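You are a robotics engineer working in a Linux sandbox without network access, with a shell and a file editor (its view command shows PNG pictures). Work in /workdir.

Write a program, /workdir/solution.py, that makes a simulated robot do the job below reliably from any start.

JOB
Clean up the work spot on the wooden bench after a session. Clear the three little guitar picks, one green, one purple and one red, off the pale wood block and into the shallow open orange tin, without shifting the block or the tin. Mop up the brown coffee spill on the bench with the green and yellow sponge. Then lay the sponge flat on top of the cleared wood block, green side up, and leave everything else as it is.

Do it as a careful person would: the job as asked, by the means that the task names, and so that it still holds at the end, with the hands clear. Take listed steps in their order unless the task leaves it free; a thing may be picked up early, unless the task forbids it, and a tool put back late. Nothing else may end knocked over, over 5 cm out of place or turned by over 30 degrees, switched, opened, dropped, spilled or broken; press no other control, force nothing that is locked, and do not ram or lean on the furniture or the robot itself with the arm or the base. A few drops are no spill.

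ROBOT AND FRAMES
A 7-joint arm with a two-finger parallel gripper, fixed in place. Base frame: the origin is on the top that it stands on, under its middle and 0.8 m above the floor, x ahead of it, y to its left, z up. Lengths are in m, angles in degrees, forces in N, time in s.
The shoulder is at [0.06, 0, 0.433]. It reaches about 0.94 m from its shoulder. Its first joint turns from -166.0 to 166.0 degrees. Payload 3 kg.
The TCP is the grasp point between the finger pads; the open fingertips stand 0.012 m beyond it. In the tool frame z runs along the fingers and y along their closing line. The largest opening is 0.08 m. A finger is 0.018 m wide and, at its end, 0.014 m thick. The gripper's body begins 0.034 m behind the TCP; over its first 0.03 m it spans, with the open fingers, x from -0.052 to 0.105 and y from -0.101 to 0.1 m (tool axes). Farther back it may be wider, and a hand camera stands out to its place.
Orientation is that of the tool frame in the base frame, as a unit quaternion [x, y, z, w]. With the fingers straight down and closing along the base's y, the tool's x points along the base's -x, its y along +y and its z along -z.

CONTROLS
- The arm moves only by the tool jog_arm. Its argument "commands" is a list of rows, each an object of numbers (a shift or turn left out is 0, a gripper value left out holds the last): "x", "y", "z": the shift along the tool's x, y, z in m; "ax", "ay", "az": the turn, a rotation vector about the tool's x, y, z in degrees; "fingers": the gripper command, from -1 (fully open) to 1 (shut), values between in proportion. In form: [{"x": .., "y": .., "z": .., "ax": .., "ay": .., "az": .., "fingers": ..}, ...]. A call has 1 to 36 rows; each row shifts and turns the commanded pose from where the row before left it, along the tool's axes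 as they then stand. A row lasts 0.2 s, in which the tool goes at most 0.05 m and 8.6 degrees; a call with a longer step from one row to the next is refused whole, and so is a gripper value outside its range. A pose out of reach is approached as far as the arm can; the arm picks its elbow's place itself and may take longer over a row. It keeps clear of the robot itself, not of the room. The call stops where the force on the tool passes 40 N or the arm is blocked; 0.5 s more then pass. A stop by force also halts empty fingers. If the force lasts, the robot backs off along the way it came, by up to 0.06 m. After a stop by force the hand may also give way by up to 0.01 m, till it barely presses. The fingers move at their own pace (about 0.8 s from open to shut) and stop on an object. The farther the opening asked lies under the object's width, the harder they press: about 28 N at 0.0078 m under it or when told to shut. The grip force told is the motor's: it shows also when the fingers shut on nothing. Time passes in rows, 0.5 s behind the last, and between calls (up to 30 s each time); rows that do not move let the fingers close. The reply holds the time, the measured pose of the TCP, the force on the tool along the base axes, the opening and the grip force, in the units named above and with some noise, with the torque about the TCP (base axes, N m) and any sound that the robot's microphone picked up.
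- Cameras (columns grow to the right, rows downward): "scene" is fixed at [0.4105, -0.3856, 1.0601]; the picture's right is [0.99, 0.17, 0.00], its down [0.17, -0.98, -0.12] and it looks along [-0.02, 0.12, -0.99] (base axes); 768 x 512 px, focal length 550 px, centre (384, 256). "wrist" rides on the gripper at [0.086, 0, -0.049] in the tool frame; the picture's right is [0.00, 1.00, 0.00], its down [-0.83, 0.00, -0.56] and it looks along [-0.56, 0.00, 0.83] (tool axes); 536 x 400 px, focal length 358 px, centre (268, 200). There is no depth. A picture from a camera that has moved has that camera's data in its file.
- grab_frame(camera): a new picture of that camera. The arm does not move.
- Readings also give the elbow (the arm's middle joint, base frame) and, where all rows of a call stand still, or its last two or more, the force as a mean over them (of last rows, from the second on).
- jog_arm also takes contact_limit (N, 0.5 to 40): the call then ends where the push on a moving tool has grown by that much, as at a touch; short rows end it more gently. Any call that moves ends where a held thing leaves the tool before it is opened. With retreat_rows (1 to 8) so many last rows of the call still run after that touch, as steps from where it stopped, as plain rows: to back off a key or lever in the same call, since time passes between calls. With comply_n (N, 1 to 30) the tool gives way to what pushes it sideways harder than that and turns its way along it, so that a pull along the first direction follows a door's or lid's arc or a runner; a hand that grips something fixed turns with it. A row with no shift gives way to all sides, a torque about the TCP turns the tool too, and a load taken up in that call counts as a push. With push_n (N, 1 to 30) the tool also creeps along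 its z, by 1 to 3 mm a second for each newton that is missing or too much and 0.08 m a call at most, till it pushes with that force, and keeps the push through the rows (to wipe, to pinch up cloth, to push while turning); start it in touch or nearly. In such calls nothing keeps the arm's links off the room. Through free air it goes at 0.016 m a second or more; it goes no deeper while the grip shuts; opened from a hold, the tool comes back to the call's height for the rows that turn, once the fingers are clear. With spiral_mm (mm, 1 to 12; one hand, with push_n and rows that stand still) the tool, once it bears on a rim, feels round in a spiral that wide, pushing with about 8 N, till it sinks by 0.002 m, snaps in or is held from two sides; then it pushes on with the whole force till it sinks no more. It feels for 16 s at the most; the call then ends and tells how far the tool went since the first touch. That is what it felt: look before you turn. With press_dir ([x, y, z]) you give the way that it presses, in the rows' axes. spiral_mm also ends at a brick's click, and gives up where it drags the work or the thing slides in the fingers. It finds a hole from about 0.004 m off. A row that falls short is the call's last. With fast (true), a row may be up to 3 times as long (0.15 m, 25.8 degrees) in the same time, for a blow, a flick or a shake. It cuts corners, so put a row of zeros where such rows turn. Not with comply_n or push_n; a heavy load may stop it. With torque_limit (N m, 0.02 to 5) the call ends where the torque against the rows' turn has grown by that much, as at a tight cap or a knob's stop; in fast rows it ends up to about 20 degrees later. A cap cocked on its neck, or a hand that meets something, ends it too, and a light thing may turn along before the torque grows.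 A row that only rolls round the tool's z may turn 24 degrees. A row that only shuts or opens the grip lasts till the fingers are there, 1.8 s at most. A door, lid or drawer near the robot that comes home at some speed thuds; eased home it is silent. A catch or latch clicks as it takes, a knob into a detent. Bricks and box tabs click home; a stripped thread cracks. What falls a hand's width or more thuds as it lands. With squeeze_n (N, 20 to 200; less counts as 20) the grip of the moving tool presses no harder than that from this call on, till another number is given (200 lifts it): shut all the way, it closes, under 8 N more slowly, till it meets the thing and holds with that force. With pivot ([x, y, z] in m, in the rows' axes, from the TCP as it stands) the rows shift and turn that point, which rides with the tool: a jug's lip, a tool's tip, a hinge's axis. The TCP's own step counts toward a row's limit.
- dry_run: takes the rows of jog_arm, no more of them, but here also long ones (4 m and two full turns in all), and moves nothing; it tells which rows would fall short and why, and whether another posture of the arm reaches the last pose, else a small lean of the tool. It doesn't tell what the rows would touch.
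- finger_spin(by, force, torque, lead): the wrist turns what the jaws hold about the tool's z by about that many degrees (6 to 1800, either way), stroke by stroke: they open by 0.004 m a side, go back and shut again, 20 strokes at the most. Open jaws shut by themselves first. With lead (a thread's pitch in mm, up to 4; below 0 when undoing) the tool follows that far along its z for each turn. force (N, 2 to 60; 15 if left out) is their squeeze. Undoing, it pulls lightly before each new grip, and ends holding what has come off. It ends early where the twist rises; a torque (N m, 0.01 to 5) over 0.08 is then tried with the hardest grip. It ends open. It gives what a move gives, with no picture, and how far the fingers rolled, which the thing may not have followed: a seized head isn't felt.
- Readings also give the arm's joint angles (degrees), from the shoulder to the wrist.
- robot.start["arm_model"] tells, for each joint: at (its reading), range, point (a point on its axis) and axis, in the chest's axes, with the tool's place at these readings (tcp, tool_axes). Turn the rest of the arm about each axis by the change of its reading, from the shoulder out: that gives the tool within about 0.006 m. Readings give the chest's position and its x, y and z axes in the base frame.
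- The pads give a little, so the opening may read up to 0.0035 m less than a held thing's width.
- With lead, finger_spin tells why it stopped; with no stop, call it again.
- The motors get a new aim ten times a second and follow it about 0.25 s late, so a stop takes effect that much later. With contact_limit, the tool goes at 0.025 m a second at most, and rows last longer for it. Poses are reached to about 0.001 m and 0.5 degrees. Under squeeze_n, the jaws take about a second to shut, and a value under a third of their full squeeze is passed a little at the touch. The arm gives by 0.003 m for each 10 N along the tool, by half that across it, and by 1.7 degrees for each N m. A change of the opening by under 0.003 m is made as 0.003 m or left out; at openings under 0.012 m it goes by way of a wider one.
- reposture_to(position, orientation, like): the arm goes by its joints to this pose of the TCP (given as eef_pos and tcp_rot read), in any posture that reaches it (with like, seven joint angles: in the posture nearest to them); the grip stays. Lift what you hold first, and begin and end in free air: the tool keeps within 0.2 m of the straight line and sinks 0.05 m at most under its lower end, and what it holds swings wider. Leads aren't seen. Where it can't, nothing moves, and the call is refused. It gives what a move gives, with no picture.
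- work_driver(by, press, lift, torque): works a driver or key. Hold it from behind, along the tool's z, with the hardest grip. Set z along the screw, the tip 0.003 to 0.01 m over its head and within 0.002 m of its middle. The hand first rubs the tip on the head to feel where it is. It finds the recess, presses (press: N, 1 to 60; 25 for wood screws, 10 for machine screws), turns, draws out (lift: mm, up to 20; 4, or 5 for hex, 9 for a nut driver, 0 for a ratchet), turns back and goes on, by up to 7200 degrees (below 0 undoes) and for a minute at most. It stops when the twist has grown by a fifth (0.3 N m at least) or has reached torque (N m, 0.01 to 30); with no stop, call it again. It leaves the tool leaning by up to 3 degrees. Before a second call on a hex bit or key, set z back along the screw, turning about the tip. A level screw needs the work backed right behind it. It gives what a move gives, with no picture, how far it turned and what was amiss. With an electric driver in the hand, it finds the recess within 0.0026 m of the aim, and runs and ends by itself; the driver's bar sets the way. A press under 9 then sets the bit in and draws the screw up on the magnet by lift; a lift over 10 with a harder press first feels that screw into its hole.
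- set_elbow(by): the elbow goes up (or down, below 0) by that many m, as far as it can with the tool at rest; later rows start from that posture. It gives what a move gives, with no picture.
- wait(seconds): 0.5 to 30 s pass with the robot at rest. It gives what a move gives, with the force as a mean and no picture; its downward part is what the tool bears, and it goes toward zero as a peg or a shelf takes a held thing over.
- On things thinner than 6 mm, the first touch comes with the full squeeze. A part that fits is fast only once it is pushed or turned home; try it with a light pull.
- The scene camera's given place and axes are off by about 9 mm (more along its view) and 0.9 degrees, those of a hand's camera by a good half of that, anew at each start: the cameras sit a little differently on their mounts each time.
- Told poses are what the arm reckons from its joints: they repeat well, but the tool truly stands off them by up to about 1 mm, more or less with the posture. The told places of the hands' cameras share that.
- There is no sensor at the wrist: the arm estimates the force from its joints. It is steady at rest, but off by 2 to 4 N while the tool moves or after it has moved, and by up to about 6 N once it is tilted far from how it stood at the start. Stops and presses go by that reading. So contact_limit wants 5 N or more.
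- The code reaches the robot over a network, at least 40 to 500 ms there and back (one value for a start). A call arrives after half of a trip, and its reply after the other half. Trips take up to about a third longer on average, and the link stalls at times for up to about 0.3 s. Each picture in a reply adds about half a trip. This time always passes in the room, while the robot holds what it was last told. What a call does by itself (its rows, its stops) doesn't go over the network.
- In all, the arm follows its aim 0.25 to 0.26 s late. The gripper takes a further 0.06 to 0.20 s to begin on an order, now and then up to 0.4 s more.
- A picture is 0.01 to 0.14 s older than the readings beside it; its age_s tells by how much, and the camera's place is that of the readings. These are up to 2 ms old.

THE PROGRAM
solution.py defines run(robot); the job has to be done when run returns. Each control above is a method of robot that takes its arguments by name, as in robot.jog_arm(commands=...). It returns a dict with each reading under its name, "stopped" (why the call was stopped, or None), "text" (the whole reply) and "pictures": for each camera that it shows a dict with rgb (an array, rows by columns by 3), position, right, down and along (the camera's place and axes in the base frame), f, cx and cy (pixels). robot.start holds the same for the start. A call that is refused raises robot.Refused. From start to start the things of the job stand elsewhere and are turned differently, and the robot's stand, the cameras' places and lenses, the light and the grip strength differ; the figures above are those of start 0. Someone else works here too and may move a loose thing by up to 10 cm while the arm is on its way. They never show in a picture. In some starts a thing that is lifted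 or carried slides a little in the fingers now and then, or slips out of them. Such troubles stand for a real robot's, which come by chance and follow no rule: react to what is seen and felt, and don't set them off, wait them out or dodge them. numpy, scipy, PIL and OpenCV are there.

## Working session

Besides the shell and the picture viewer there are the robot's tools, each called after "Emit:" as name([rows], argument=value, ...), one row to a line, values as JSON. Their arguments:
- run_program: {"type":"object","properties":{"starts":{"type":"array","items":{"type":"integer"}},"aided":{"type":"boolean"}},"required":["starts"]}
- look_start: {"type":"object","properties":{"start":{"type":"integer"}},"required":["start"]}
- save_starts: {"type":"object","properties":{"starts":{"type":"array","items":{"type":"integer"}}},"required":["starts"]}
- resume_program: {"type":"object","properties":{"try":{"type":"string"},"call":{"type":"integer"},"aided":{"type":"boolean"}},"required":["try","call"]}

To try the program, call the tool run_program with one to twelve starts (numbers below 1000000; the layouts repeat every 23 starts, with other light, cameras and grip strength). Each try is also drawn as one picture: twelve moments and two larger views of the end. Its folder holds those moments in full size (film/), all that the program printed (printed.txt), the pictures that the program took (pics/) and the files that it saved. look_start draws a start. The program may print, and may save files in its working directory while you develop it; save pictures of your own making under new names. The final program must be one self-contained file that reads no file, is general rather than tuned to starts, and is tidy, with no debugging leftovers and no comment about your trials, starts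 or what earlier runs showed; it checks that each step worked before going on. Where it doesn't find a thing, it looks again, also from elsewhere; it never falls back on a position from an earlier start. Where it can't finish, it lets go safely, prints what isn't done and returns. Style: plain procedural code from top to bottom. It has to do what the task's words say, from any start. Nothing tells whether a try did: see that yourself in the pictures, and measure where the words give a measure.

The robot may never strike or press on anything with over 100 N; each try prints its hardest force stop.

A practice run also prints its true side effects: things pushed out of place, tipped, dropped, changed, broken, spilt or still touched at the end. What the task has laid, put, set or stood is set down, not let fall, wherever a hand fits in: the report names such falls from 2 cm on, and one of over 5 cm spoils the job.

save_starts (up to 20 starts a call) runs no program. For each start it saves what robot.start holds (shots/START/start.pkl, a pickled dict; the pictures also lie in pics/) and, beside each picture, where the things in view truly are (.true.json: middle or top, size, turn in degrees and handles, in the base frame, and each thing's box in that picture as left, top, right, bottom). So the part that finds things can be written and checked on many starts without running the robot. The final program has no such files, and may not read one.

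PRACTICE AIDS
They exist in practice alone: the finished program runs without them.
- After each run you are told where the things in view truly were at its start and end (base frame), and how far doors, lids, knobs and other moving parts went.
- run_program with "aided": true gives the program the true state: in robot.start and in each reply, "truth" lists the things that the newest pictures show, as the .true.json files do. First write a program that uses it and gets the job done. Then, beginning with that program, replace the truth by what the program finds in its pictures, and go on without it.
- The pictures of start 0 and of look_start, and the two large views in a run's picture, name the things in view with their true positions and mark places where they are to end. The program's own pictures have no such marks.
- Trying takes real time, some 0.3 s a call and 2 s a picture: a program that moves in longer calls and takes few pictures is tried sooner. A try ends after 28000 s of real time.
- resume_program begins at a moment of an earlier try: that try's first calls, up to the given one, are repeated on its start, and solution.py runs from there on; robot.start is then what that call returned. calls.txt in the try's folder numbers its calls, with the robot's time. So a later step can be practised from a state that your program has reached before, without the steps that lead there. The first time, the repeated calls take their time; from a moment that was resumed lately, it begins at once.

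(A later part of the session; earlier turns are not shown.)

```bash
cd /workdir/work; cat p1_head.py p3_move.py
```

```text
"""Put three guitar picks into a tin, mop up a spill and lay the sponge on the wood block.

Lengths are in m and angles in degrees, in the robot's base frame; the bench top is z = 0.
"""
import itertools
import re

import cv2
import numpy as np
from scipy import ndimage
from scipy.optimize import least_squares
from scipy.spatial.transform import Rotation

# The things of the job: length, width, height.
BLOCK = (0.160, 0.060, 0.045)
TIN = (0.095, 0.078, 0.020)
SPONGE = (0.090, 0.060, 0.032)
BLOCK_FACE = (0.155, 0.055, 0.045)      # the block up to its rounded edges
SCOURER = 0.007                         # thickness of the sponge's green layer
TIN_FLOOR = 0.004
TIN_WALL = 0.003
PICK_THICKNESS = 0.0015
PICK_NARROWEST = 0.0244                 # across one of its long flanks
PICK_OUTLINE = 0.001 * np.array([(0, -17.45), (7.25, -9.6), (13, 4.05), (10.9, 10.05),
                                 (0, 12.55), (-10.9, 10.05), (-13, 4.05), (-7.25, -9.6)])
PICK_COLOURS = ("green", "purple", "red")
WOOD_TINT = np.array([0.21, 0.27])      # log(red / green) and log(green / blue)
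FAINT_EDGES, CLEAR_EDGES = 6.0, 8.3     # scores that confirm the block's place, and that show it

# The robot.
SHOULDER = np.array([0.06, 0.0, 0.433])
UPPER_ARM, FOREARM = 0.3266, 0.3928
UPPER_ARM_KINK, FOREARM_KINK = 14.63, 12.13     # by which they slant, as the elbow is set off
WRIST_BACK, WRIST_ASIDE = 0.207, 0.088  # from the TCP to the middle of the wrist
FINGERTIP = 0.0123                      # beyond the TCP
OPEN = 0.08
CAMERA_AHEAD, CAMERA_ABOVE = 0.086, 0.049
FINGER_ROW, FINGER_GAP = 308, slice(150, 385)   # where the fingers show to the hand's camera
SLIP = "held thing left"
STAND = (0.358, 0.358, 0.10)            # the plate that the arm is bolted to
STAND_PLACE = {"xy": np.array([-0.031, 0.036]), "yaw": 0.0, "z": 0.0}

# The shelf that runs along the back of the bench.
SHELF_DISTANCE, SHELF_HEIGHT = 0.39, 0.43   # from the arm's first joint, and over the bench

# How the work is done.
HIGH = 0.28                             # a height of the TCP that clears all on the bench
DRAWN_IN = 0.31                         # a radius at which the arm can turn freely
# Heights over the tin's floor, pitches and rolls at which a pick may be let go.
PLAIN_RELEASES = ((0.002, 0.009, 0.017), (0, -12, 15, 25, 35), (0,))
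CRAMPED_RELEASES = ((0.009, 0.017, 0.026, 0.034), (-35, -25, 15, 30, 45), (0, -12, 12))
TIPPING_HEIGHT = 0.008                  # at which a pick on its edge is looked for and pushed
SPONGE_HOLD = 0.024                     # the TCP's height over the sponge's underside
SPONGE_SQUEEZED = 0.034
SPONGE_PITCHES = (0, 15, 25, -12)
MAP_CORNER, MAP_CELL, MAP_COUNT = np.array([-0.5, -1.0]), 0.01, (200, 160)
MAP_LEVELS = (0.0, 0.015, 0.03, 0.045, 0.06, 0.08, 0.10, 0.13, 0.17, 0.23)


class Unfinished(Exception):
    """A step can't be completed."""


# ---------------------------------------------------------------- the arm's reach and room
# A pose is [x, y, z, yaw, pitch, roll]. Yaw is the heading of the hand's camera side. Pitch lifts
# that side, so that the fingers point towards it. Roll leans them along their closing line.

def make_poses(xy, z, yaw, pitch=0.0, roll=0.0):
    xy = np.asarray(xy, float)
    return np.stack(np.broadcast_arrays(xy[..., 0], xy[..., 1], z, yaw, pitch, roll), -1)


def tool_axes(poses):
    angles = np.reshape(poses, (-1, 6))[:, 3:] * (1, -1, -1) + (0, 0, 180)
    axes = Rotation.from_euler("ZYX", angles, degrees=True).as_matrix()
    return axes.reshape(np.shape(poses)[:-1] + (3, 3))


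def shifted(poses, by):
    return poses + (*by, 0, 0, 0, 0)


def raised(poses, by):
    return poses + (0, 0, by, 0, 0, 0)


def to_polar(poses):
    """Bearing and radius about the first joint, height, twist of the wrist, pitch and roll."""
    polar = np.array(poses, float)
    polar[..., 0], polar[..., 1] = heading(poses[..., :2] - SHOULDER[:2]), distance(poses, SHOULDER)
    polar[..., 3] = (poses[..., 3] - polar[..., 0] - 45) % 360 + 45
    return polar


def from_polar(polar):
    poses = np.array(polar, float)
    poses[..., :2] = SHOULDER[:2] + polar[..., 1:2] * towards(polar[..., 0])
    poses[..., 3] += polar[..., 0]
    return poses


def corner_angle(side, other_side, opposite):
    cosine = (side ** 2 + other_side ** 2 - opposite ** 2) / (2 * side * other_side)
    return np.degrees(np.arccos(np.clip(cosine, -1, 1)))


def lean_of(twist, pitch, roll):
    """How far the fingers point away from the first joint, round it, and down."""
    twist, pitch, roll = np.radians(twist), np.radians(pitch), np.radians(roll)
    ahead, beside = np.sin(pitch) * np.cos(roll), np.sin(roll)
    return (ahead * np.cos(twist) + beside * np.sin(twist),
            ahead * np.sin(twist) - beside * np.cos(twist), np.cos(pitch) * np.cos(roll))


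def arm_shape(radius, z, twist, pitch, roll):
    """With the elbow upright: the wrist's radius and span from the shoulder, and joints 2, 4, 6."""
    out, aside, level = lean_of(twist, pitch, roll)
    offset = WRIST_ASIDE / np.sqrt(1 - out ** 2)
    back = WRIST_BACK - offset * out
    wrist_out = np.hypot(radius - offset - back * out, back * aside)
    wrist_up = z + back * level - SHOULDER[2]
    span = np.hypot(wrist_out, wrist_up)
    at_shoulder = corner_angle(UPPER_ARM, span, FOREARM)
    second = np.degrees(np.arctan2(wrist_out, wrist_up)) - at_shoulder - UPPER_ARM_KINK
    fourth = at_shoulder + corner_angle(FOREARM, span, UPPER_ARM) + UPPER_ARM_KINK + FOREARM_KINK
    sixth = 180 - second - fourth - np.degrees(np.arctan2(out, level))
    return wrist_out, span, second, fourth, sixth


def radius_works(job, bearing, radius, z, twist, pitch, roll):
    """Whether the arm's joints stay within their limits, and the arm clear of the shelf."""
    wrist_out, span, second, _, sixth = arm_shape(radius, z, twist, pitch, roll)
    works = (span > 0.23) & (span < 0.712) & (second < 97) & (sixth > -31) & (radius > 0.16)
    if job["along_bench"] is None:
        return works
    # The last joint's housing stands over the hand, and the forearm ends to the left of the wrist.
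    housing = radius - WRIST_BACK * lean_of(twist, pitch, roll)[0]
    along, across = np.moveaxis(towards(bearing - job["along_bench"]), -1, 0)
    sideways = np.maximum(np.abs(housing * across), np.abs(wrist_out * across + 0.09 * along))
    return works & ((sideways + 0.06 < SHELF_DISTANCE) | (z + WRIST_BACK + 0.1 < SHELF_HEIGHT))


def reachable(job, poses):
    bearing, radius, z, twist, pitch, roll = np.moveaxis(to_polar(poses), -1, 0)
    aside = np.degrees(np.arcsin(np.abs(lean_of(twist, pitch, roll)[1])))
    return (radius_works(job, bearing, radius, z, twist, pitch, roll) & (twist > 75) & (twist < 378)
            & (aside <= np.interp(radius, (0.3, 0.45), (13, 30))))


def into_reach(job, polar):
    """Polar poses, each moved in or out as little as it takes to be reachable."""
    bearing, radius, *rest = polar.T[..., None]
    radii = np.hstack([radius, np.tile(np.arange(0.16, 0.9, 0.002), (len(polar), 1))])
    works = radius_works(job, bearing, radii, *rest)
    nearest = np.where(works, np.abs(radii - radius), 9).argmin(1)
    return np.column_stack([bearing, radii[np.arange(len(polar)), nearest], *rest])


def above(job, pose, by):
    """The reachable pose that is that much higher."""
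    return from_polar(into_reach(job, to_polar(raised(pose, by)[None])))[0]


def body_points():
    """The gripper's body, its camera and the wrist above them, in the tool's axes."""
    return np.vstack([box_points((-0.028, 0.028), (-0.101, 0.101), (-0.066, -0.034)),
                      box_points((-0.052, 0.036), (-0.04, 0.04), (-0.066, -0.034)),
                      box_points((0.06, 0.108), (-0.022, 0.022), (-0.082, -0.034)),
                      box_points((-0.055, 0.055), (-0.06, 0.06), (-0.2, -0.1), spacing=0.04)])


def finger_points(opening):
    one = box_points((-0.009, 0.009), (opening / 2, opening / 2 + 0.014), (0.0, FINGERTIP),
                     spacing=0.007)
    return np.vstack([one, one * (1, -1, 1)])


def finger_roots(opening):
    one = box_points((-0.0105, 0.0105), (opening / 2, opening / 2 + 0.024), (-0.03, -0.03),
                     spacing=0.008)
    return np.vstack([one, one * (1, -1, 1)])


def place_points(poses, points):
    return poses[:, None, :3] + points @ tool_axes(poses).transpose(0, 2, 1)


def known_boxes(job):
    boxes = {"stand": (STAND_PLACE, STAND), "block": (job["block"], BLOCK),
             "tin": (job["tin"], TIN), "sponge": (job["sponge"], SPONGE)}
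    return {name: box for name, box in boxes.items() if box[0] is not None}


def map_cells():
    return MAP_CORNER + grid(np.arange(MAP_COUNT[1]), np.arange(MAP_COUNT[0])) * MAP_CELL


def note_free_space(job, view):
    """Lower the map of heights wherever the view looks through to the bare bench."""
    bare = bare_wood(dict(view, shown=view["shown"] & ~view.get("arm", np.False_)))
    cells, heights = map_cells(), job["heights"]
    for level in MAP_LEVELS:
        free = sample(view, bare, at_height(cells, level))
        heights[free] = np.minimum(heights[free], level)


def doubtful_heights(job):
    """How high things may stand at each cell of the map, leaving out the known ones."""
    cells, heights = map_cells(), job["heights"].copy()
    for thing, size in known_boxes(job).values():
        heights[outside(thing, size, cells) < 0.02] = 0.0
    if job["spill"] is not None:
        heights[distance(cells, job["spill"]["xy"]) < job["spill"]["length"] / 2 + 0.015] = 0.0
    return heights.reshape(MAP_COUNT)


def clashes(job, poses, points, margin, ignore=()):
    """For each pose: whether the tool's points meet a known thing, and their risk with others."""
    heights, hits, risks = doubtful_heights(job), [], []
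    for start in range(0, len(poses), 500):
        placed = place_points(poses[start:start + 500], points)
        hit = np.zeros(placed.shape[:2], bool)
        for name, (thing, size) in known_boxes(job).items():
            if name not in ignore:
                low = placed[..., 2] < thing["z"] + size[2] + margin * 0.6
                hit[low] |= outside(thing, size, placed[low]) < margin
        cell = np.round((placed[..., :2] - MAP_CORNER) / MAP_CELL).astype(int)
        cell = np.clip(cell, 0, np.array(MAP_COUNT[::-1]) - 1)
        depth = heights[cell[..., 1], cell[..., 0]] - np.maximum(placed[..., 2], 0)
        hits.append(hit.any(1))
        risks.append(np.clip(depth / 0.01, 0, 1).sum(1))
    return np.concatenate(hits), np.concatenate(risks)


def rate_poses(job, poses, lower_parts, ignore=(), lift=0.035, margin=0.005):
    """The cost of working at each pose; infinite if it's out of reach or a thing is in the way."""
    costs = np.full(len(poses), np.inf)
    index = np.flatnonzero(reachable(job, poses) & reachable(job, raised(poses, lift)))
    if len(index):
        body_hit, body_risk = clashes(job, poses[index], body_points(), 1.6 * margin, ("sponge",))
        lower_hit, lower_risk = clashes(job, poses[index], lower_parts, margin, ignore)
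        costs[index] = np.where(body_hit | lower_hit, np.inf, np.sqrt(body_risk + lower_risk))
    return costs


def turning_cost(job, poses):
    return np.abs(to_polar(poses)[..., 3] - to_polar(job["pose"])[3]) / 200


# ---------------------------------------------------------------- moving

def is_gripping(job):
    return job["reading"]["gripper_force"] > 2.0


def take_reading(job, reading):
    """Note the tool's pose, and the place at which the fingers lose what they hold."""
    rotation = Rotation.from_quat(reading["tcp_rot"])
    yaw, down, over = rotation.as_euler("ZYX", degrees=True)
    job["reading"] = reading
    job["pose"] = np.array([*reading["eef_pos"], yaw, -down, wrap(180 - over)])
    if job["held"] is not None and not is_gripping(job):
        job["held"], job["left_at"] = None, job["pose"][:2].copy()
    return reading


def is_at(job, pose, higher):
    """Whether the tool is at the pose, or no more than that much over it."""
    return distance(job["pose"], pose) < 0.005 and job["pose"][2] < pose[2] + higher


def set_opening(job, opening):
    job["opening"] = opening
    take_reading(job, job["robot"].jog_arm(commands=[{"fingers": float(1 - 2 * opening / OPEN)}]))


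def make_rows(job, path, step):
    """Rows from the measured pose through the path, and for each the pose that it heads for."""
    position, axes, rows, aims = job["pose"][:3], tool_axes(job["pose"]), [], []
    for aim, pose in enumerate(path):
        turn = Rotation.from_matrix(axes.T @ tool_axes(pose)).as_rotvec(degrees=True)
        shift = pose[:3] - position
        count = max(1, int(np.ceil(max(np.linalg.norm(shift) / step, np.linalg.norm(turn) / 8.4))))
        for _ in range(count):
            values = (*(shift / count) @ axes, *turn / count)
            rows.append(dict(zip(("x", "y", "z", "ax", "ay", "az"), map(float, values))))
            aims.append(aim)
            axes = axes @ Rotation.from_rotvec(turn / count, degrees=True).as_matrix()
        position = pose[:3]
    return rows, aims


def follow(job, path, step=0.045, **touch):
    """Move the tool through the poses; returns why it stopped short, or None."""
    for _ in range(12):
        rows, aims = make_rows(job, path, step)
        for first in range(0, len(rows), 36):
            reading = job["robot"].jog_arm(commands=rows[first:first + 36], **touch)
            stopped = take_reading(job, reading)["stopped"]
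            if stopped:
                break
        # A call also stops where a held thing is lost, or just shifts in the fingers.
        if not stopped or SLIP not in stopped or touch and not is_gripping(job):
            break
        row = re.search(r"row (\d+)", stopped)
        path = path[aims[min(first + int(row.group(1)) if row else first, len(aims) - 1)]:]
    return stopped


def move(job, path, step=0.045):
    """Move through free air."""
    if len(path) and follow(job, path, step):
        raise Unfinished("the arm was stopped on its way")


def hop(job, pose):
    """Go by the joints to a pose near by, and so keep the elbow upright and the wrist unwound."""
    bearing, radius, z, twist, pitch, roll = to_polar(pose)
    _, _, second, fourth, sixth = arm_shape(radius, z, twist, pitch, roll)
    posture = np.array([bearing, second, 0, fourth, 0, sixth, 180 - twist])
    orientation = Rotation.from_matrix(tool_axes(pose)).as_quat()
    for _ in range(8):
        try:
            reading = job["robot"].reposture_to(
                position=pose[:3].tolist(), orientation=orientation.tolist(), like=posture.tolist())
        except job["robot"].Refused:
            return move(job, [pose])
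        stopped = take_reading(job, reading)["stopped"]
        if not stopped:
            return
        if SLIP not in stopped:
            break
    raise Unfinished("the arm was stopped on its way")


def touch_down(job, pose, lowest, step):
    """Lower the tool from the pose till it touches; tells whether it did."""
    bottom = raised(pose, lowest - pose[2])
    stopped = follow(job, [pose, bottom], step, contact_limit=5)
    return bool(stopped) and SLIP not in stopped


def rise(job, by):
    move(job, [above(job, job["pose"], by)], step=0.025)


def route(job, goal, cruise):
    """Three legs of poses: up to the cruising height, round the first joint, down to the goal."""
    stops = to_polar(np.array([job["pose"], job["pose"], goal, goal]))
    stops[1:3, 2] = cruise
    if abs(stops[3, 3] - stops[0, 3]) > 30:
        stops[1:3, 4:] = 0.0
    stops[1:3] = into_reach(job, stops[1:3])
    legs = []
    for one, other in zip(stops, stops[1:]):
        bearing, radius, z, twist, pitch, roll = other - one
        length = np.linalg.norm([np.radians(bearing) * max(one[1], other[1]), radius, z])
        turn = max(np.linalg.norm([bearing + twist, pitch, roll]), abs(twist) / 1.5)
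        count = int(np.ceil(max(length / 0.04, turn / 8) - 0.03))
        legs.append(from_polar(into_reach(job, np.linspace(one, other, count + 1)[1:])))
    return legs


def carried_points(job):
    fingers = finger_points(job["opening"])
    return fingers if job["held"] is None else np.vstack([fingers, job["held"]["points"]])


def travel(job, goal):
    """Go to the pose on the lowest route that is seen to be clear."""
    lowest = max(job["pose"][2], goal[2])
    heights = [lowest, *np.arange(lowest + 0.025, HIGH, 0.03), max(lowest, HIGH)]
    points = np.vstack([body_points(), carried_points(job)])
    points = np.vstack([points, points + (0, 0, 0.012)])
    routes, costs = [route(job, goal, height) for height in heights], []
    for height, legs in zip(heights, routes):
        hit, risk = clashes(job, np.vstack([*legs, goal]), points, 0.01)
        costs.append(50 * hit.sum() + risk.sum() + (height - lowest) / 0.05)
    up, across, down = routes[int(np.argmin(costs))]
    move(job, up)
    for pose in across[::-4][::-1]:
        hop(job, pose)
    move(job, down)


def swing_to(job, bearing, radius, twist=180):
    """Go to a place high over the bench, turning about the first joint at the smaller radius."""
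    start = to_polar(job["pose"])
    corner = (start[0], radius) if radius < start[1] else (bearing, start[1])
    for place, turned in ((corner, start[3]), ((bearing, radius), twist)):
        travel(job, from_polar(make_poses(place, HIGH, turned)))


# ---------------------------------------------------------------- looking

def wrist_view(job, picture):
    """The view of the hand's camera, without the fingers and what they hold."""
    view, top = remount(make_view(picture), job["mount"]), FINGER_ROW
    if job["held"] is not None:
        held = place_points(job["pose"][None], job["held"]["points"] + (0.008, 0, 0))
        top = int(np.clip(to_pixels(view, held)[..., 1].min(), 80, top))
    view["shown"][top:] = False
    if job["opening"] == OPEN:
        view["shown"][top:, FINGER_GAP] = True
    return view


def scene_view(job, picture, reading):
    """The view of the fixed camera, with a generous mask of the arm."""
    view, tcp = make_view(picture), np.array(reading["eef_pos"])
    joints = [at_height(SHOULDER, STAND[2]), SHOULDER, reading["elbow"],
              tcp + (0, 0, WRIST_BACK), tcp + (0, 0, 0.05)]
    arm = np.zeros(view["shown"].shape, np.uint8)
    for point in np.vstack([np.linspace(one, other, 10) for one, other in zip(joints, joints[1:])]):
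        depth = max((point - view["eye"]) @ view["axes"][2], 0.05)
        middle = np.clip(to_pixels(view, point), -5000, 5000).astype(int)
        cv2.circle(arm, tuple(map(int, middle)), int(view["f"] * 0.13 / depth), 1, -1)
    return dict(view, eye=view["eye"] + job["scene_shift"], arm=arm > 0)


def look(job, camera="wrist"):
    picture = job["robot"].grab_frame(camera=camera)["pictures"][camera]
    if camera == "wrist":
        view = wrist_view(job, picture)
    else:
        view = scene_view(job, picture, job["reading"])
    if job["calibrated"]:
        note_free_space(job, view)
    return view


def look_at(job, xy, level, height, twists=None, slant=32.0):
    """A picture of a place by the hand's camera, from that high over its level if there is room."""
    if twists is None:
        twists = np.append(np.arange(90, 361, 15), np.clip(to_polar(job["pose"])[3], 80, 370))
    heights = np.arange(height, max(height, HIGH - level) + 0.02, 0.04)
    twists, heights = grid(twists, heights if job["calibrated"] else [height]).T
    yaws, drops = heading(xy - SHOULDER[:2]) + twists, heights + CAMERA_ABOVE
    places = xy + (drops * np.tan(np.radians(slant)) - CAMERA_AHEAD)[:, None] * towards(yaws)
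    polar = into_reach(job, to_polar(make_poses(places, level + heights, yaws)))
    polar[:, 3] = np.clip(polar[:, 3], 78, 375)
    poses = from_polar(polar)
    sight = poses[:, :2] + CAMERA_AHEAD * towards(poses[:, 3]) - xy
    ahead, aside = (np.degrees(np.arctan2((sight * towards(poses[:, 3] + turn)).sum(1), drops))
                    for turn in (0, 90))
    hit, risk = clashes(job, poses, np.vstack([body_points(), carried_points(job)]), 0.01)
    costs = np.minimum(((ahead - slant) / 8) ** 2 + (aside / 20) ** 2, 25)
    costs += 50 * hit + 2 * risk * job["calibrated"] + (heights - height) / 0.02
    travel(job, poses[np.argmin(costs + turning_cost(job, poses))])
    return look(job)


def far_views(job, last_seen):
    """Views to search in, each taken when it is asked for: ever more of the bench."""
    if last_seen is not None:
        yield look_at(job, last_seen, 0.0, 0.24)
    yield look(job, "scene")
    middle = heading(job["scene_middle"] - SHOULDER[:2])
    for bearing in np.clip((middle - 75, middle + 75), -100, 100):
        swing_to(job, bearing, DRAWN_IN)
        yield look(job, "scene")
    for twist, turns in ((180, (60, 20, -20, -60)), (360, (-50, 0, 50))):
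        for bearing in np.clip(middle + np.array(turns), -100, 100):
            swing_to(job, bearing, DRAWN_IN, twist)
            yield look(job)


def look_closely(job, see, thing):
    """The thing as seen whole and from near by, with that view; None if it isn't there."""
    for height in (0.13, 0.15, 0.19):
        view = look_at(job, thing["xy"], thing["z"], height)
        aim, thing = thing["xy"], see(view)
        if thing is None:
            return None
        if not thing["cut"] and distance(thing["xy"], aim) < 0.04:
            break
    return dict(thing, view=view)


def find(job, name, see):
    """Find a thing anew: where it was last seen, else by searching the bench."""
    last = job[name]
    found = look_closely(job, see, last) if last is not None else None
    if found is None:
        for view in far_views(job, last["xy"] if last is not None else None):
            glimpse = see(view)
            found = look_closely(job, see, dict(glimpse, z=0.0)) if glimpse is not None else None
            if found is not None:
                break
        else:
            raise Unfinished(f"the {name} wasn't found")
    job[name] = found
    return found
```

```bash
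cd /workdir/work; cat p4_job.py
```

```text
# ---------------------------------------------------------------- the block and the cameras

def pick_clusters(view):
    """Groups of differently coloured, pick-like patches that could share the block, best first."""
    picks = [pick for pick in see_picks(view, rough=True)
             if 0.2 < distance(pick["xy"], SHOULDER) < 0.9]
    clusters = []
    for pick in picks:
        near = [other for other in picks[::-1] if distance(other["xy"], pick["xy"]) < 0.085]
        members = list({other["colour"]: other for other in near}.values())
        clusters.append({"xy": np.mean([member["xy"] for member in members], 0), "picks": members,
                         "score": sum(2 - member["misfit"] for member in members)})
    clusters.sort(key=lambda cluster: -cluster["score"])
    return [cluster for index, cluster in enumerate(clusters) if cluster["score"] > 2.3
            and all(distance(cluster["xy"], other["xy"]) > 0.08 for other in clusters[:index])]


def match_picks(picks, others):
    """For each pick the same one among the others, or None; the two views may be a little off."""
    best, best_score = [None] * len(picks), 0.0
    for pick, other in itertools.product(picks, others):
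        shift, matches, score = other["xy"] - pick["xy"], [], 0.0
        for one in picks:
            match = min(others, key=lambda near: distance(near["xy"], one["xy"] + shift))
            same = (distance(match["xy"], one["xy"] + shift) < 0.007
                    and abs(wrap(match["yaw"] - one["yaw"])) < 12)
            matches.append(match if same else None)
            score += same * (1 + 0.5 * (match["colour"] == one["colour"]))
        if score > best_score and np.linalg.norm(shift) < 0.03:
            best, best_score = matches, score
    return best


def fit_mount(views, sightings):
    """The shift and turn of the hand's camera at which all views agree on the picks' places."""
    spread, level = np.array([0.005] * 3 + [0.009] * 3), BLOCK[2] + PICK_THICKNESS / 2
    tracks = list(zip(*(match_picks(max(sightings, key=len), picks) for picks in sightings)))

    def misses(mount):
        result = [[]]
        for track in tracks:
            places = np.array([to_plane(remount(view, mount), pick["pixel"], level)
                               for view, pick in zip(views, track) if pick is not None])
            if len(places) > 2:
                result.append((places - places.mean(0)).ravel() / 0.0003)
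        return np.concatenate(result)

    def softened(mount):
        errors = misses(mount)
        return np.concatenate([mount / spread, errors / (1 + errors ** 2) ** 0.25])

    mount = least_squares(softened, np.zeros(6), x_scale=spread).x
    agreeing = np.abs(misses(mount)) < 2.5
    return mount if agreeing.sum() >= 8 and agreeing.mean() > 0.7 else None


def picks_on_block_level(view):
    return [pick for pick in see_picks(view)
            if pick["on_wood"] and BLOCK[2] / 2 < pick["z"] < BLOCK[2] + 0.025]


def survey_block(job, xy):
    """Look at the picks from four sides, to set the hand's camera right and find the block."""
    views, sightings = [], []
    for twist, height in ((180, 0.16), (95, 0.12), (190, 0.075), (275, 0.12)):
        views.append(look_at(job, xy, BLOCK[2], height, twists=[twist]))
        sightings.append(picks_on_block_level(views[-1]))
        if not sightings[0]:
            return None
        if len(sightings[-1]) >= len(sightings[0]):
            xy = np.mean([pick["xy"] for pick in sightings[-1]], 0)
    mount = fit_mount(views, sightings)
    if mount is None:
        return None
    views = [remount(view, mount) for view in views]
    seen = [dict(pick, xy=to_plane(view, pick["pixel"], BLOCK[2]))
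            for view, sighting in zip(views, sightings) for pick in sighting]
    picks = [pick for pick in seen
             if sum(distance(pick["xy"], other["xy"]) < 0.004 for other in seen) > 1]

    def under_picks(middles, yaw):
        return np.all([outside(dict(pick, yaw=yaw), BLOCK, middles) < 0 for pick in picks], 0)

    guess = {"xy": np.mean([pick["xy"] for pick in picks], 0), "yaw": 0.0, "z": 0.0}
    block = fit_block(views, guess, 0.075, 90, under_picks)
    if block["score"] < FAINT_EDGES:
        return None
    job.update(mount=mount, block=block, along_bench=block["yaw"])
    return views, picks


def survey(job):
    """Find the block by the picks on it, and the other things roughly."""
    start = job["robot"].start
    start_view = scene_view(job, start["pictures"]["scene"], start)
    job["scene_middle"] = to_plane(start_view, start_view["centre"], 0.0)
    result = None
    for view in itertools.chain([start_view], far_views(job, None)):
        for cluster in pick_clusters(view)[:2]:
            swing_to(job, heading(cluster["xy"] - SHOULDER[:2]), distance(cluster["xy"], SHOULDER))
            result = survey_block(job, cluster["xy"])
            if result is not None:
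                break
        if result is not None:
            break
    else:
        raise Unfinished("the picks weren't found")
    views, picks = result
    shifts = [pick["xy"] - glimpse["xy"] for pick in picks for glimpse in cluster["picks"]
              if pick["colour"] == glimpse["colour"]]
    if "arm" in view and shifts and np.linalg.norm(np.median(shifts, 0)) < 0.05:
        job["scene_shift"] = at_height(np.median(shifts, 0), 0.0)
    job["calibrated"] = True
    start_view = scene_view(job, start["pictures"]["scene"], start)
    for view in [start_view, *views]:
        note_free_space(job, view)
    for view in (start_view, look(job, "scene")):
        for name, see in (("tin", see_tin), ("sponge", see_sponge), ("spill", see_spill)):
            thing = see(view)
            if thing is not None and job[name] is None:
                job[name] = dict(thing, z=0.0)


def find_block(job):
    """Find the cleared block anew by its edges; tells whether it was seen well."""
    block = job["block"]
    for slant in (32.0, 15.5, 15.5, 15.5) if job["held"] is None else (15.5, 15.5, 15.5):
        aim, across = block["xy"], block["yaw"] + 90 - heading(block["xy"] - SHOULDER[:2])
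        # Crosswise in the picture, all of it fits into the strip that a held sponge leaves free.
        twists = sorted((across + np.array([0, 180]) - 45) % 360 + 45,
                        key=lambda twist: abs(twist - to_polar(job["pose"])[3]))
        views = [look_at(job, aim, BLOCK[2], 0.18, twists=[twist], slant=slant) for twist in twists]
        block = fit_block(views, block, 0.11, 45)
        needed = FAINT_EDGES if distance(block["xy"], job["block"]["xy"]) < 0.006 else CLEAR_EDGES
        if distance(block["xy"], aim) < 0.015 and block["score"] > needed:
            job["block"] = block
            return True
    return False


# ---------------------------------------------------------------- the picks

def loose_picks(job, view, rough=False):
    """The picks outside the tin that the view shows, each on the block or on the bench."""
    picks = []
    for pick in see_picks(view, rough):
        on_block = to_plane(view, pick["pixel"], BLOCK[2] + PICK_THICKNESS / 2)
        on_bench = to_plane(view, pick["pixel"], PICK_THICKNESS / 2)
        if pick["z"] > BLOCK[2] / 2 and outside(job["block"], BLOCK, on_block) < 0.004:
            picks.append(dict(pick, xy=on_block, z=BLOCK[2]))
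        elif (pick["on_wood"] or is_in_spill(job, on_bench)) and not is_in_tin(job, view, pick):
            if rough or abs(pick["z"]) < BLOCK[2] / 2:
                picks.append(dict(pick, xy=on_bench, z=0.0))
    return picks


def is_in_spill(job, xy):
    return job["spill"] is not None and distance(xy, job["spill"]["xy"]) < job["spill"]["length"]


def is_in_tin(job, view, pick):
    return outside(job["tin"], TIN, to_plane(view, pick["pixel"], TIN_FLOOR)) < 0


def tin_shows_all_picks(job):
    """Look for the picks' colours in the tin, from several sides since they may glare."""
    tin = find(job, "tin", see_tin)
    views = (look_at(job, tin["xy"], 0.0, 0.12, twists=[twist]) for twist in (100, 190, 280))
    return any(colours_in_tin(view, tin) == set(PICK_COLOURS)
               for view in itertools.chain([tin["view"]], views))


def see_upright_picks(job, views):
    """Picks on their edges: thin, lone cross-sections through which the views see no wood."""
    span = np.arange(-0.36, 0.36, 0.0015)
    places = job["block"]["xy"] + grid(span, span)
    levels = np.where(outside(job["block"], BLOCK, places) < 0, BLOCK[2], 0.0)
    points = np.column_stack([places, levels + TIPPING_HEIGHT])
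    shown = np.array([sample(view, view["shown"], points) for view in views])
    tints = np.array([sample(view, view["tint"], points) for view in views])
    tinted = shown & (np.linalg.norm(tints, axis=2) > 0.22)
    solid = tinted.sum(0) >= np.maximum(3, 0.75 * shown.sum(0))
    solid &= (outside(job["tin"], TIN, places) > 0.006) & (distance(places, SHOULDER) > 0.25)
    joined = ndimage.binary_dilation(solid.reshape(len(span), -1), iterations=4)
    labels, count = ndimage.label(joined)
    found = []
    for label in range(1, count + 1):
        own = solid & (labels.ravel() == label)
        middle, sides, yaw = cv2.minAreaRect(np.float32(places[own] * 1000))
        tint = np.median(tints[:, own][tinted[:, own]], 0)
        coloured = np.linalg.norm(tint + WOOD_TINT) > 0.2 and pick_colour(tint) is not None
        if coloured and 10 < max(sides) < 34 and min(sides) < 11:
            found.append({"xy": np.array(middle) / 1000, "yaw": yaw + 90 * (sides[1] > sides[0]),
                          "z": levels[own].max(), "score": tinted[:, own].sum()})
    return sorted(found, key=lambda pick: -pick["score"])


def find_upright_pick(job, views):
    """A pick on its edge that the views hint at, and that close looks from all round confirm."""
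    for glimpse in see_upright_picks(job, views)[:2]:
        close = [look_at(job, glimpse["xy"], glimpse["z"], 0.12, twists=[twist])
                 for twist in (360, 290, 225, 160, 95)]
        for pick in see_upright_picks(job, close):
            if distance(pick["xy"], glimpse["xy"]) < 0.008:
                return pick
    return None


def tip_over(job, pick):
    """Lay an upright pick flat by a push with the shut fingers; tells whether there was room."""
    ways, yaws, offsets = grid(np.arange(0, 360, 30), np.arange(0, 360, 30), (0, -0.007, 0.007)).T
    ahead, aside = towards(pick["yaw"] + ways), towards(pick["yaw"] + ways + 90)
    strokes = [make_poses(pick["xy"] + aside * offsets[:, None] + ahead * along,
                          pick["z"] + TIPPING_HEIGHT + FINGERTIP, pick["yaw"] + yaws)
               for along in (-0.034, -0.015, 0.004)]
    fingers = np.vstack([finger_points(0.0), finger_roots(0.0)])
    costs = sum(rate_poses(job, poses, fingers, margin=0.002) for poses in strokes)
    costs += turning_cost(job, strokes[0]) + np.abs(offsets) / 0.005 - np.abs(wrap(ways, 180)) / 15
    # It should fall well onto the block, or well away from it.
    landing = outside(job["block"], BLOCK, pick["xy"] + 0.02 * ahead)
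    costs += np.clip(landing if pick["z"] else -landing, -0.03, 0.03) / 0.01
    if np.isinf(costs.min()):
        return False
    start, _, end = (poses[np.argmin(costs)] for poses in strokes)
    travel(job, above(job, start, 0.05))
    set_opening(job, 0.0)
    if not touch_down(job, raised(start, 0.03), start[2], 0.005):
        follow(job, [end], step=0.005, contact_limit=6)
    rise(job, 0.05)
    set_opening(job, OPEN)
    job["left_at"] = pick["xy"]
    return True


def confirm_picks(job, view, checked):
    """The picks that a closer look shows where the view gives a glimpse of one."""
    for glimpse in loose_picks(job, view, rough=True):
        xy = glimpse["xy"]
        tries = sum(distance(xy, old) < 0.03 for old in checked)
        if glimpse["misfit"] < 1.2 and distance(xy, job["block"]["xy"]) < 0.45 and tries < 2:
            checked.append(xy)
            picks = loose_picks(job, look_at(job, xy, glimpse["z"], 0.13))
            if picks:
                return picks
    return []


def search_picks(job):
    """Look for picks that have got astray: near the block and the tin first, then farther off."""
    find_block(job)
    for _ in range(3):
        spots = [spot for spot in (job["left_at"], job["block"]["xy"], job["tin"]["xy"])
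                 if spot is not None]
        views, checked = [], []
        for twist, spot in itertools.product((180, 275, 95, 360), spots):
            views.append(look_at(job, spot, 0.0, 0.2, twists=[twist]))
            picks = confirm_picks(job, views[-1], checked)
            if picks:
                return picks
        upright = find_upright_pick(job, views)
        if upright is None or not tip_over(job, upright):
            break
    for view in far_views(job, None):
        picks = confirm_picks(job, view, checked)
        if picks:
            return picks
    return []


def pinch_across(pick, yaw, offset):
    """The pose with this yaw at which the fingers would meet the pick, and its width there."""
    frame = {"xy": pick["xy"], "yaw": yaw}
    along, across = in_frame(frame, from_frame(pick, PICK_OUTLINE)).T
    touching = (across < across.min() + 0.0006, across > across.max() - 0.0006)
    middle = (np.mean([along[side].mean() for side in touching]) + offset,
              (across.min() + across.max()) / 2)
    return make_poses(from_frame(frame, middle), pick["z"] + FINGERTIP, yaw), np.ptp(across)


def rate_pinches(job, poses, on_bench):
    fingers = np.vstack([finger_points(0.032), finger_roots(0.032)])
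    if not on_bench:
        return rate_poses(job, poses, fingers, ("block",), lift=0.006) / 2
    # With the fingertips on the bench, the gripper's body only just clears the block.
    roomy, tight = (rate_poses(job, poses, fingers, lift=0.006, margin=margin) / 2
                    for margin in (0.005, 0.001))
    hidden = outside(job["block"], BLOCK, poses[:, :2] + 0.04 * towards(poses[:, 3])) < 0.01
    return np.minimum(roomy, tight + 2) + 6 * hidden


def plan_pinch(job, pick, picks):
    """The best way to take a pick by its edges: the pose, the pick's width there, and a cost."""
    on_bench = pick["z"] == 0
    neighbours = [from_frame(other, PICK_OUTLINE) for other in picks
                  if distance(other["xy"], pick["xy"]) > 0.006 and other["z"] == pick["z"]]
    if on_bench:
        neighbours += [corners(job["block"], BLOCK, 0.002), corners(job["tin"], TIN, 0.002)]
    failed = [yaw for xy, yaw in job["failed"] if distance(xy, pick["xy"]) < 0.012]
    options = []
    for yaw, offset in grid(pick["yaw"] + np.arange(1, 360, 2.0),
                            (0.0, -0.004, 0.004) if on_bench else (0.0,)):
        pose, width = pinch_across(pick, yaw, offset)
        tips = place_points(pose[None], finger_points(width + 0.007))[0]
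        room = min((outside_outline(other, tips).min() for other in neighbours), default=1.0)
        # Parallel to one of its long flanks a pick sits firmest.
< truncated lines 308-412 >
...ob["tin"] = seen
            continue
        move(job, [raised(pose, 0.025)])
        touch_down(job, raised(pose, 0.024), pose[2], 0.005)
        released = job["held"] is not None and is_at(job, pose, 0.006)
        if released:
            set_opening(job, job["opening"] + 0.011)
        rise(job, 0.025)
        rise(job, 0.035)
        if released:
            set_opening(job, OPEN)
            tin = find(job, "tin", see_tin)
            if outside(tin, TIN, pose) < 0 and not lies_beside_tin(job):
                job["delivered"].append(pose[:2] - tin["xy"])
        if job["held"] is None:
            return
    raise Unfinished("the pick can't be set down in the tin")


def lies_beside_tin(job):
    return any(pick["z"] == 0 and outside(job["tin"], TIN, pick["xy"]) < 0.03
               for pick in loose_picks(job, job["tin"]["view"]))


def clear_picks(job):
    """Take the picks to the tin one by one; tells whether all are known to be in it."""
    find(job, "tin", see_tin)
    for _ in range(16):
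        picks = loose_picks(job, look_at(job, job["block"]["xy"], BLOCK[2], 0.12))
        if not picks and (len(job["delivered"]) >= len(PICK_COLOURS) or tin_shows_all_picks(job)):
            return True
        picks = picks or search_picks(job)
        if not picks:
            return False
        pick = hover_over_pick(job, picks)
        if pick is not None:
            take_pick(job, pick)
        if job["held"] is not None:
            put_pick(job)
        if job["opening"] < OPEN:
            set_opening(job, OPEN)
    raise Unfinished("a pick won't stay in the fingers")


# ---------------------------------------------------------------- the sponge

def sponge_points(sponge, pose):
    """The sponge in the axes of a tool that holds it at this pose."""
    length, width, height = SPONGE
    points = box_points((-length / 2, length / 2), (-width / 2, width / 2), (0, height),
                        spacing=0.015)
    points = np.column_stack([from_frame(sponge, points[:, :2]), sponge["z"] + points[:, 2]])
    return (points - pose[:3]) @ tool_axes(pose)


def held_sponge_points(pitch):
    """The same for a sponge that is held at its middle, with this pitch."""
    sponge = {"xy": np.zeros(2), "yaw": 0.0, "z": 0.0}
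    return sponge_points(sponge, make_poses(sponge["xy"], SPONGE_HOLD, 0.0, pitch))


def plan_grasp(job, sponge, pitch_costs):
    """The best pose to hold a sponge across its width, with one of these pitches, and its cost."""
    turns, pitches = grid((0, 180), list(pitch_costs)).T
    poses = make_poses(sponge["xy"], sponge["z"] + SPONGE_HOLD, sponge["yaw"] + turns, pitches)
    costs = rate_poses(job, poses, finger_points(OPEN), ("sponge",)) + turning_cost(job, poses)
    costs += [pitch_costs[pitch] for pitch in pitches]
    return poses[np.argmin(costs)], costs.min()


def plan_shift(job, pitch_costs):
    """Two poses between which the sponge, held by an end, is carried to where it can be grasped."""
    sponge = job["sponge"]
    offset, skew, turn, pitch, roll = grid(
        np.linspace(-0.036, 0.036, 13), (0, -10, 10, -20, 20), (0, 180),
        (0, -15, 15, 25, 35), (0, -8, 8, -14, 14)).T
    starts = make_poses(sponge["xy"] + offset[:, None] * towards(sponge["yaw"]),
                        sponge["z"] + SPONGE_HOLD + np.abs(roll) * 0.0003,
                        sponge["yaw"] + turn + skew, pitch, roll)
    costs = np.abs(offset) / 0.02 + np.abs(skew) / 8 + np.abs(pitch) / 25 + np.abs(roll) / 8
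    costs += turning_cost(job, starts) + rate_poses(job, starts, finger_points(OPEN), ("sponge",))
    # Both pads have to bear on the sponge, and the gripper's body has to stay off it.
    costs[np.abs(offset) + SPONGE[1] / 2 * np.tan(np.radians(np.abs(skew))) > 0.041] = np.inf
    starts = starts[np.argsort(costs)[:np.isfinite(costs).sum()]]
    starts = [start for start in starts if sponge_points(sponge, start)[:, 2].min() > -0.033]
    # The way towards any of these places stays on the bench.
    aims = [job[name]["xy"] for name in ("block", "tin", "spill")]
    aims += [(one + other) / 2 for one, other in itertools.combinations(aims, 2)]
    for start in starts[:6]:
        parts = np.vstack([sponge_points(sponge, start), finger_points(OPEN)])
        ends, costs = [], []
        for aim, length in itertools.product(aims, (0.03, 0.05, 0.07, 0.09, 0.12)):
            shift = towards(heading(aim - sponge["xy"])) * length
            way = np.linspace(start, shifted(start, shift), 7)[1:]
            grasps = [plan_grasp(job, dict(sponge, xy=sponge["xy"] + shift * part), pitch_costs)[1]
                      for part in (1 - 0.015 / length, 1)]
            ends.append(way[-1])
            costs.append(min(max(grasps), 12) + length / 0.05
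                         + rate_poses(job, way, parts, ("sponge",)).max())
        if np.isfinite(min(costs)):
            return start, ends[int(np.argmin(costs))]
    raise Unfinished("the hand can't get at the sponge")


def grasp_sponge(job, pose):
    """Close the fingers on the sponge, if a look from above shows it still in its place."""
    sponge = job["sponge"]
    travel(job, raised(pose, 0.07))
    seen = see_sponge(look(job))
    if (seen is None or distance(seen["xy"], sponge["xy"]) > 0.007
            or abs(wrap(seen["yaw"] - sponge["yaw"], 180)) > 7):
        job["sponge"] = seen or sponge
        return
    move(job, [raised(pose, 0.035)], step=0.02)
    touch_down(job, raised(pose, 0.034), pose[2], 0.005)
    if is_at(job, pose, 0.004):
        set_opening(job, SPONGE_SQUEEZED)
    if is_gripping(job):
        job["held"], job["sponge"] = {"points": sponge_points(sponge, pose), "from": pose}, None
    else:
        set_opening(job, OPEN)
        rise(job, 0.04)


def shift_sponge(job, pitch_costs):
    start, end = plan_shift(job, pitch_costs)
    sponge = job["sponge"]
    grasp_sponge(job, start)
    if job["held"] is not None:
        move(job, [raised(start, 0.008), raised(end, 0.008), end], step=0.008)
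        set_opening(job, OPEN)
        job["sponge"] = dict(sponge, xy=sponge["xy"] + end[:2] - start[:2])
        rise(job, 0.05)


def take_sponge(job, pitch_costs):
    """Grasp the sponge and lift it, first shifting it if the hand can't get at its middle."""
    for _ in range(8):
        pose, cost = plan_grasp(job, find(job, "sponge", see_sponge), pitch_costs)
        if np.isinf(cost):
            shift_sponge(job, pitch_costs)
            continue
        grasp_sponge(job, pose)
        if job["held"] is not None:
            rise(job, 0.035)
            if not lost_sponge(job):
                return
    raise Unfinished("the sponge can't be grasped")


def lost_sponge(job):
    """Whether the hand is empty; a sponge that has slipped out is to be looked for where it did."""
    if job["held"] is None and job["sponge"] is None and job["opening"] < OPEN:
        job["sponge"] = {"xy": job["left_at"], "yaw": job["pose"][3], "z": 0.0}
        rise(job, 0.05)
        set_opening(job, OPEN)
    return job["held"] is None


def set_sponge_down(job, pose):
    """Lower the sponge to the pose and let go if it comes to rest there; tells whether it did."""
    travel(job, raised(pose, 0.03))
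    if lost_sponge(job):
        return False
    level = pose[2] - SPONGE_HOLD
    touched = touch_down(job, raised(pose, 0.029), level + FINGERTIP - 0.003, 0.004)
    rests = touched and is_at(job, pose, 0.018)
    if rests:
        set_opening(job, OPEN)
        job["sponge"] = {"xy": pose[:2], "yaw": pose[3], "z": level}
    rise(job, 0.04)
    return rests


def put_sponge_aside(job):
    """Set the sponge down where it was used for wiping, if it is still in hand."""
    if not lost_sponge(job):
        rest = job["rest"]
        set_sponge_down(job, make_poses(rest, SPONGE_HOLD, rest[3], job["held"]["from"][4]))


def on_block(job):
    return dict(job["block"], z=BLOCK[2])


# ---------------------------------------------------------------- the spill

def plan_wipe(job, stain, pitch):
    """A loop of poses that rubs the sponge over all of the stain's points, and its cost."""
    parts = np.vstack([held_sponge_points(pitch), finger_points(SPONGE_SQUEEZED)])
    middle = (stain.min(0) + stain.max(0)) / 2
    shifts = grid(*[np.linspace(-0.024, 0.024, 5)] * 2)
    shifts = shifts[np.argsort(np.linalg.norm(shifts, axis=1), kind="stable")]
    spokes, parts_of_way = towards(np.arange(0, 360, 30)), np.linspace(0, 1, 6)
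    level, best, best_cost = SPONGE_HOLD - 0.004, None, np.inf
    for yaw in np.arange(0, 360, 15):
        poses = make_poses(middle + shifts, level, yaw, pitch)
        free = np.isfinite(rate_poses(job, poses, parts, ("sponge",)))
        if not free.any():
            continue
        home, frame = middle + shifts[np.argmax(free)], {"xy": middle, "yaw": yaw}
        local = in_frame(frame, stain)
        rim = local[(local @ spokes.T).argmax(0)]
        beyond_sponge = rim - np.clip(rim, (-0.028, -0.016), (0.028, 0.016))
        ends = from_frame(frame, beyond_sponge + 0.008 * spokes)
        rays = home + (ends - home)[:, None] * parts_of_way[:, None]
        poses = make_poses(rays.reshape(-1, 2), level, yaw, pitch)
        costs = rate_poses(job, poses, parts, ("sponge",), 0.0).reshape(rays.shape[:2])
        last = np.cumprod(np.isfinite(costs), 1).sum(1) - 1
        loop = rays[np.arange(len(rays)), last]
        rubs = sum(outside({"xy": place, "yaw": yaw}, SPONGE, stain) < -0.006 for place in loop)
        path = make_poses(np.vstack([home, loop]), level, yaw, pitch)
        cost = 150 * np.mean(1 - np.minimum(rubs, 3) / 3)
        cost += (costs[np.arange(len(rays)), last].mean() + turning_cost(job, path[0])) / 2
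        if cost < best_cost:
            best, best_cost = path, cost
    return best, best_cost


def wipe(job, path):
    """Press the sponge on the bench and rub it round the loop; tells whether it stayed in hand."""
    home, loop = path[0], list(path[1:])
    down = (np.array([0, 0, -1]) @ tool_axes(home)).tolist()
    travel(job, raised(home, 0.035))
    if job["held"] is not None:
        touch_down(job, raised(home, 0.034), FINGERTIP + 0.004, 0.004)
    for _ in range(3):
        if job["held"] is not None:
            poses = [raised(pose, job["pose"][2] - pose[2]) for pose in loop * 2 + [home]]
            follow(job, poses, step=0.014, push_n=5, press_dir=down)
    rise(job, 0.035)
    return job["held"] is not None


def spill_is_gone(job, points):
    """Look till its points have shown clean: the sponge hides many, and shadows look brown too."""
    spill, clean = job["spill"], np.zeros(len(points), bool)
    for twists, slant in ((None, 9.0), (None, 20.0), ([280], 14.0), ([190], 14.0), ([100], 14.0)):
        clean |= see_clean(look_at(job, spill["xy"], 0.0, 0.17, twists, slant), spill, points)
        if clean.mean() > 0.99:
            return True
    return False


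def pitches_for_block(job):
    """The pitches with which a sponge can be laid on the block, and their costs."""
    return {pitch: abs(pitch) / 12 for pitch in SPONGE_PITCHES
            if np.isfinite(plan_grasp(job, on_block(job), {pitch: 0})[1])}


def mop_spill(job):
    """Wipe till the spill's place looks clean; tells whether it does."""
    outline = find(job, "spill", see_spill)["outline"]
    points = box_points(*zip(outline.min(0), outline.max(0)), spacing=0.004)
    points = points[outside_outline(outline, points) < 0.002]
    for _ in range(4):
        if lost_sponge(job):
            costs = {pitch: cost + plan_wipe(job, points, pitch)[1]
                     for pitch, cost in pitches_for_block(job).items()}
            least = min(costs.values(), default=np.inf)
            if np.isinf(least):
                raise Unfinished("the sponge can't be brought to the spill")
            take_sponge(job, {pitch: cost for pitch, cost in costs.items() if cost < least + 3})
        path, _ = plan_wipe(job, points, job["held"]["from"][4])
        if path is None:
            raise Unfinished("the sponge can't be brought to the spill")
        job["rest"] = path[0]
        if wipe(job, path) and spill_is_gone(job, points):
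            return True
        # The sponge works its way up in the fingers, so each wipe gets a new grasp.
        put_sponge_aside(job)
    return False


# ---------------------------------------------------------------- the sponge on the block

def lies_on_block(job, sponge):
    along, across = np.abs(in_frame(job["block"], sponge["xy"]))
    askew = abs(wrap(sponge["yaw"] - job["block"]["yaw"], 180))
    return sponge["z"] > BLOCK[2] / 2 and along < 0.025 and across < 0.008 and askew < 12


def lay_sponge(job):
    for _ in range(7):
        if lost_sponge(job):
            sponge = find(job, "sponge", see_sponge)
            if lies_on_block(job, sponge):
                return True
            found = sponge["z"] < BLOCK[2] / 2 and find_block(job)
            take_sponge(job, pitches_for_block(job))
            found = found or find_block(job)
        else:
            found = find_block(job)
        if lost_sponge(job):
            continue
        pose, cost = plan_grasp(job, on_block(job), {job["held"]["from"][4]: 0})
        if not (found and np.isfinite(cost) and set_sponge_down(job, pose)):
            put_sponge_aside(job)
    raise Unfinished("the sponge doesn't stay on the block")


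# ---------------------------------------------------------------- the job

def let_go(job):
    """Put back whatever is held, and raise the hand."""
    if job["held"] is not None:
        pose = job["held"]["from"]
        travel(job, raised(pose, 0.03))
        if touch_down(job, raised(pose, 0.029), pose[2] - 0.004, 0.004) or is_at(job, pose, 0.004):
            set_opening(job, min(OPEN, job["opening"] + 0.04))
    for height in (0.06, 0.2):
        if job["pose"][2] < height:
            rise(job, height - job["pose"][2])


def run(robot):
    job = {"robot": robot, "opening": OPEN, "held": None, "left_at": None,
           "calibrated": False, "mount": np.zeros(6), "scene_shift": np.zeros(3),
           "heights": np.full(MAP_COUNT[0] * MAP_COUNT[1], MAP_LEVELS[-1]), "along_bench": None,
           "block": None, "tin": None, "sponge": None, "spill": None,
           "delivered": [], "failed": []}
    take_reading(job, robot.start)
    steps = {"putting all picks into the tin": clear_picks, "mopping up the spill": mop_spill,
             "laying the sponge on the block": lay_sponge}
    undone = list(steps)
    try:
        survey(job)
        for name, step in steps.items():
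            if step(job):
                undone.remove(name)
    except (Unfinished, robot.Refused) as trouble:
        print(f"Stopped, as {trouble}.")
    try:
        let_go(job)
    except (Unfinished, robot.Refused) as trouble:
        print(f"The hand couldn't be drawn back, as {trouble}.")
    print("Not done, or not seen to be: " + "; ".join(undone) + "." if undone else "All done.")
```

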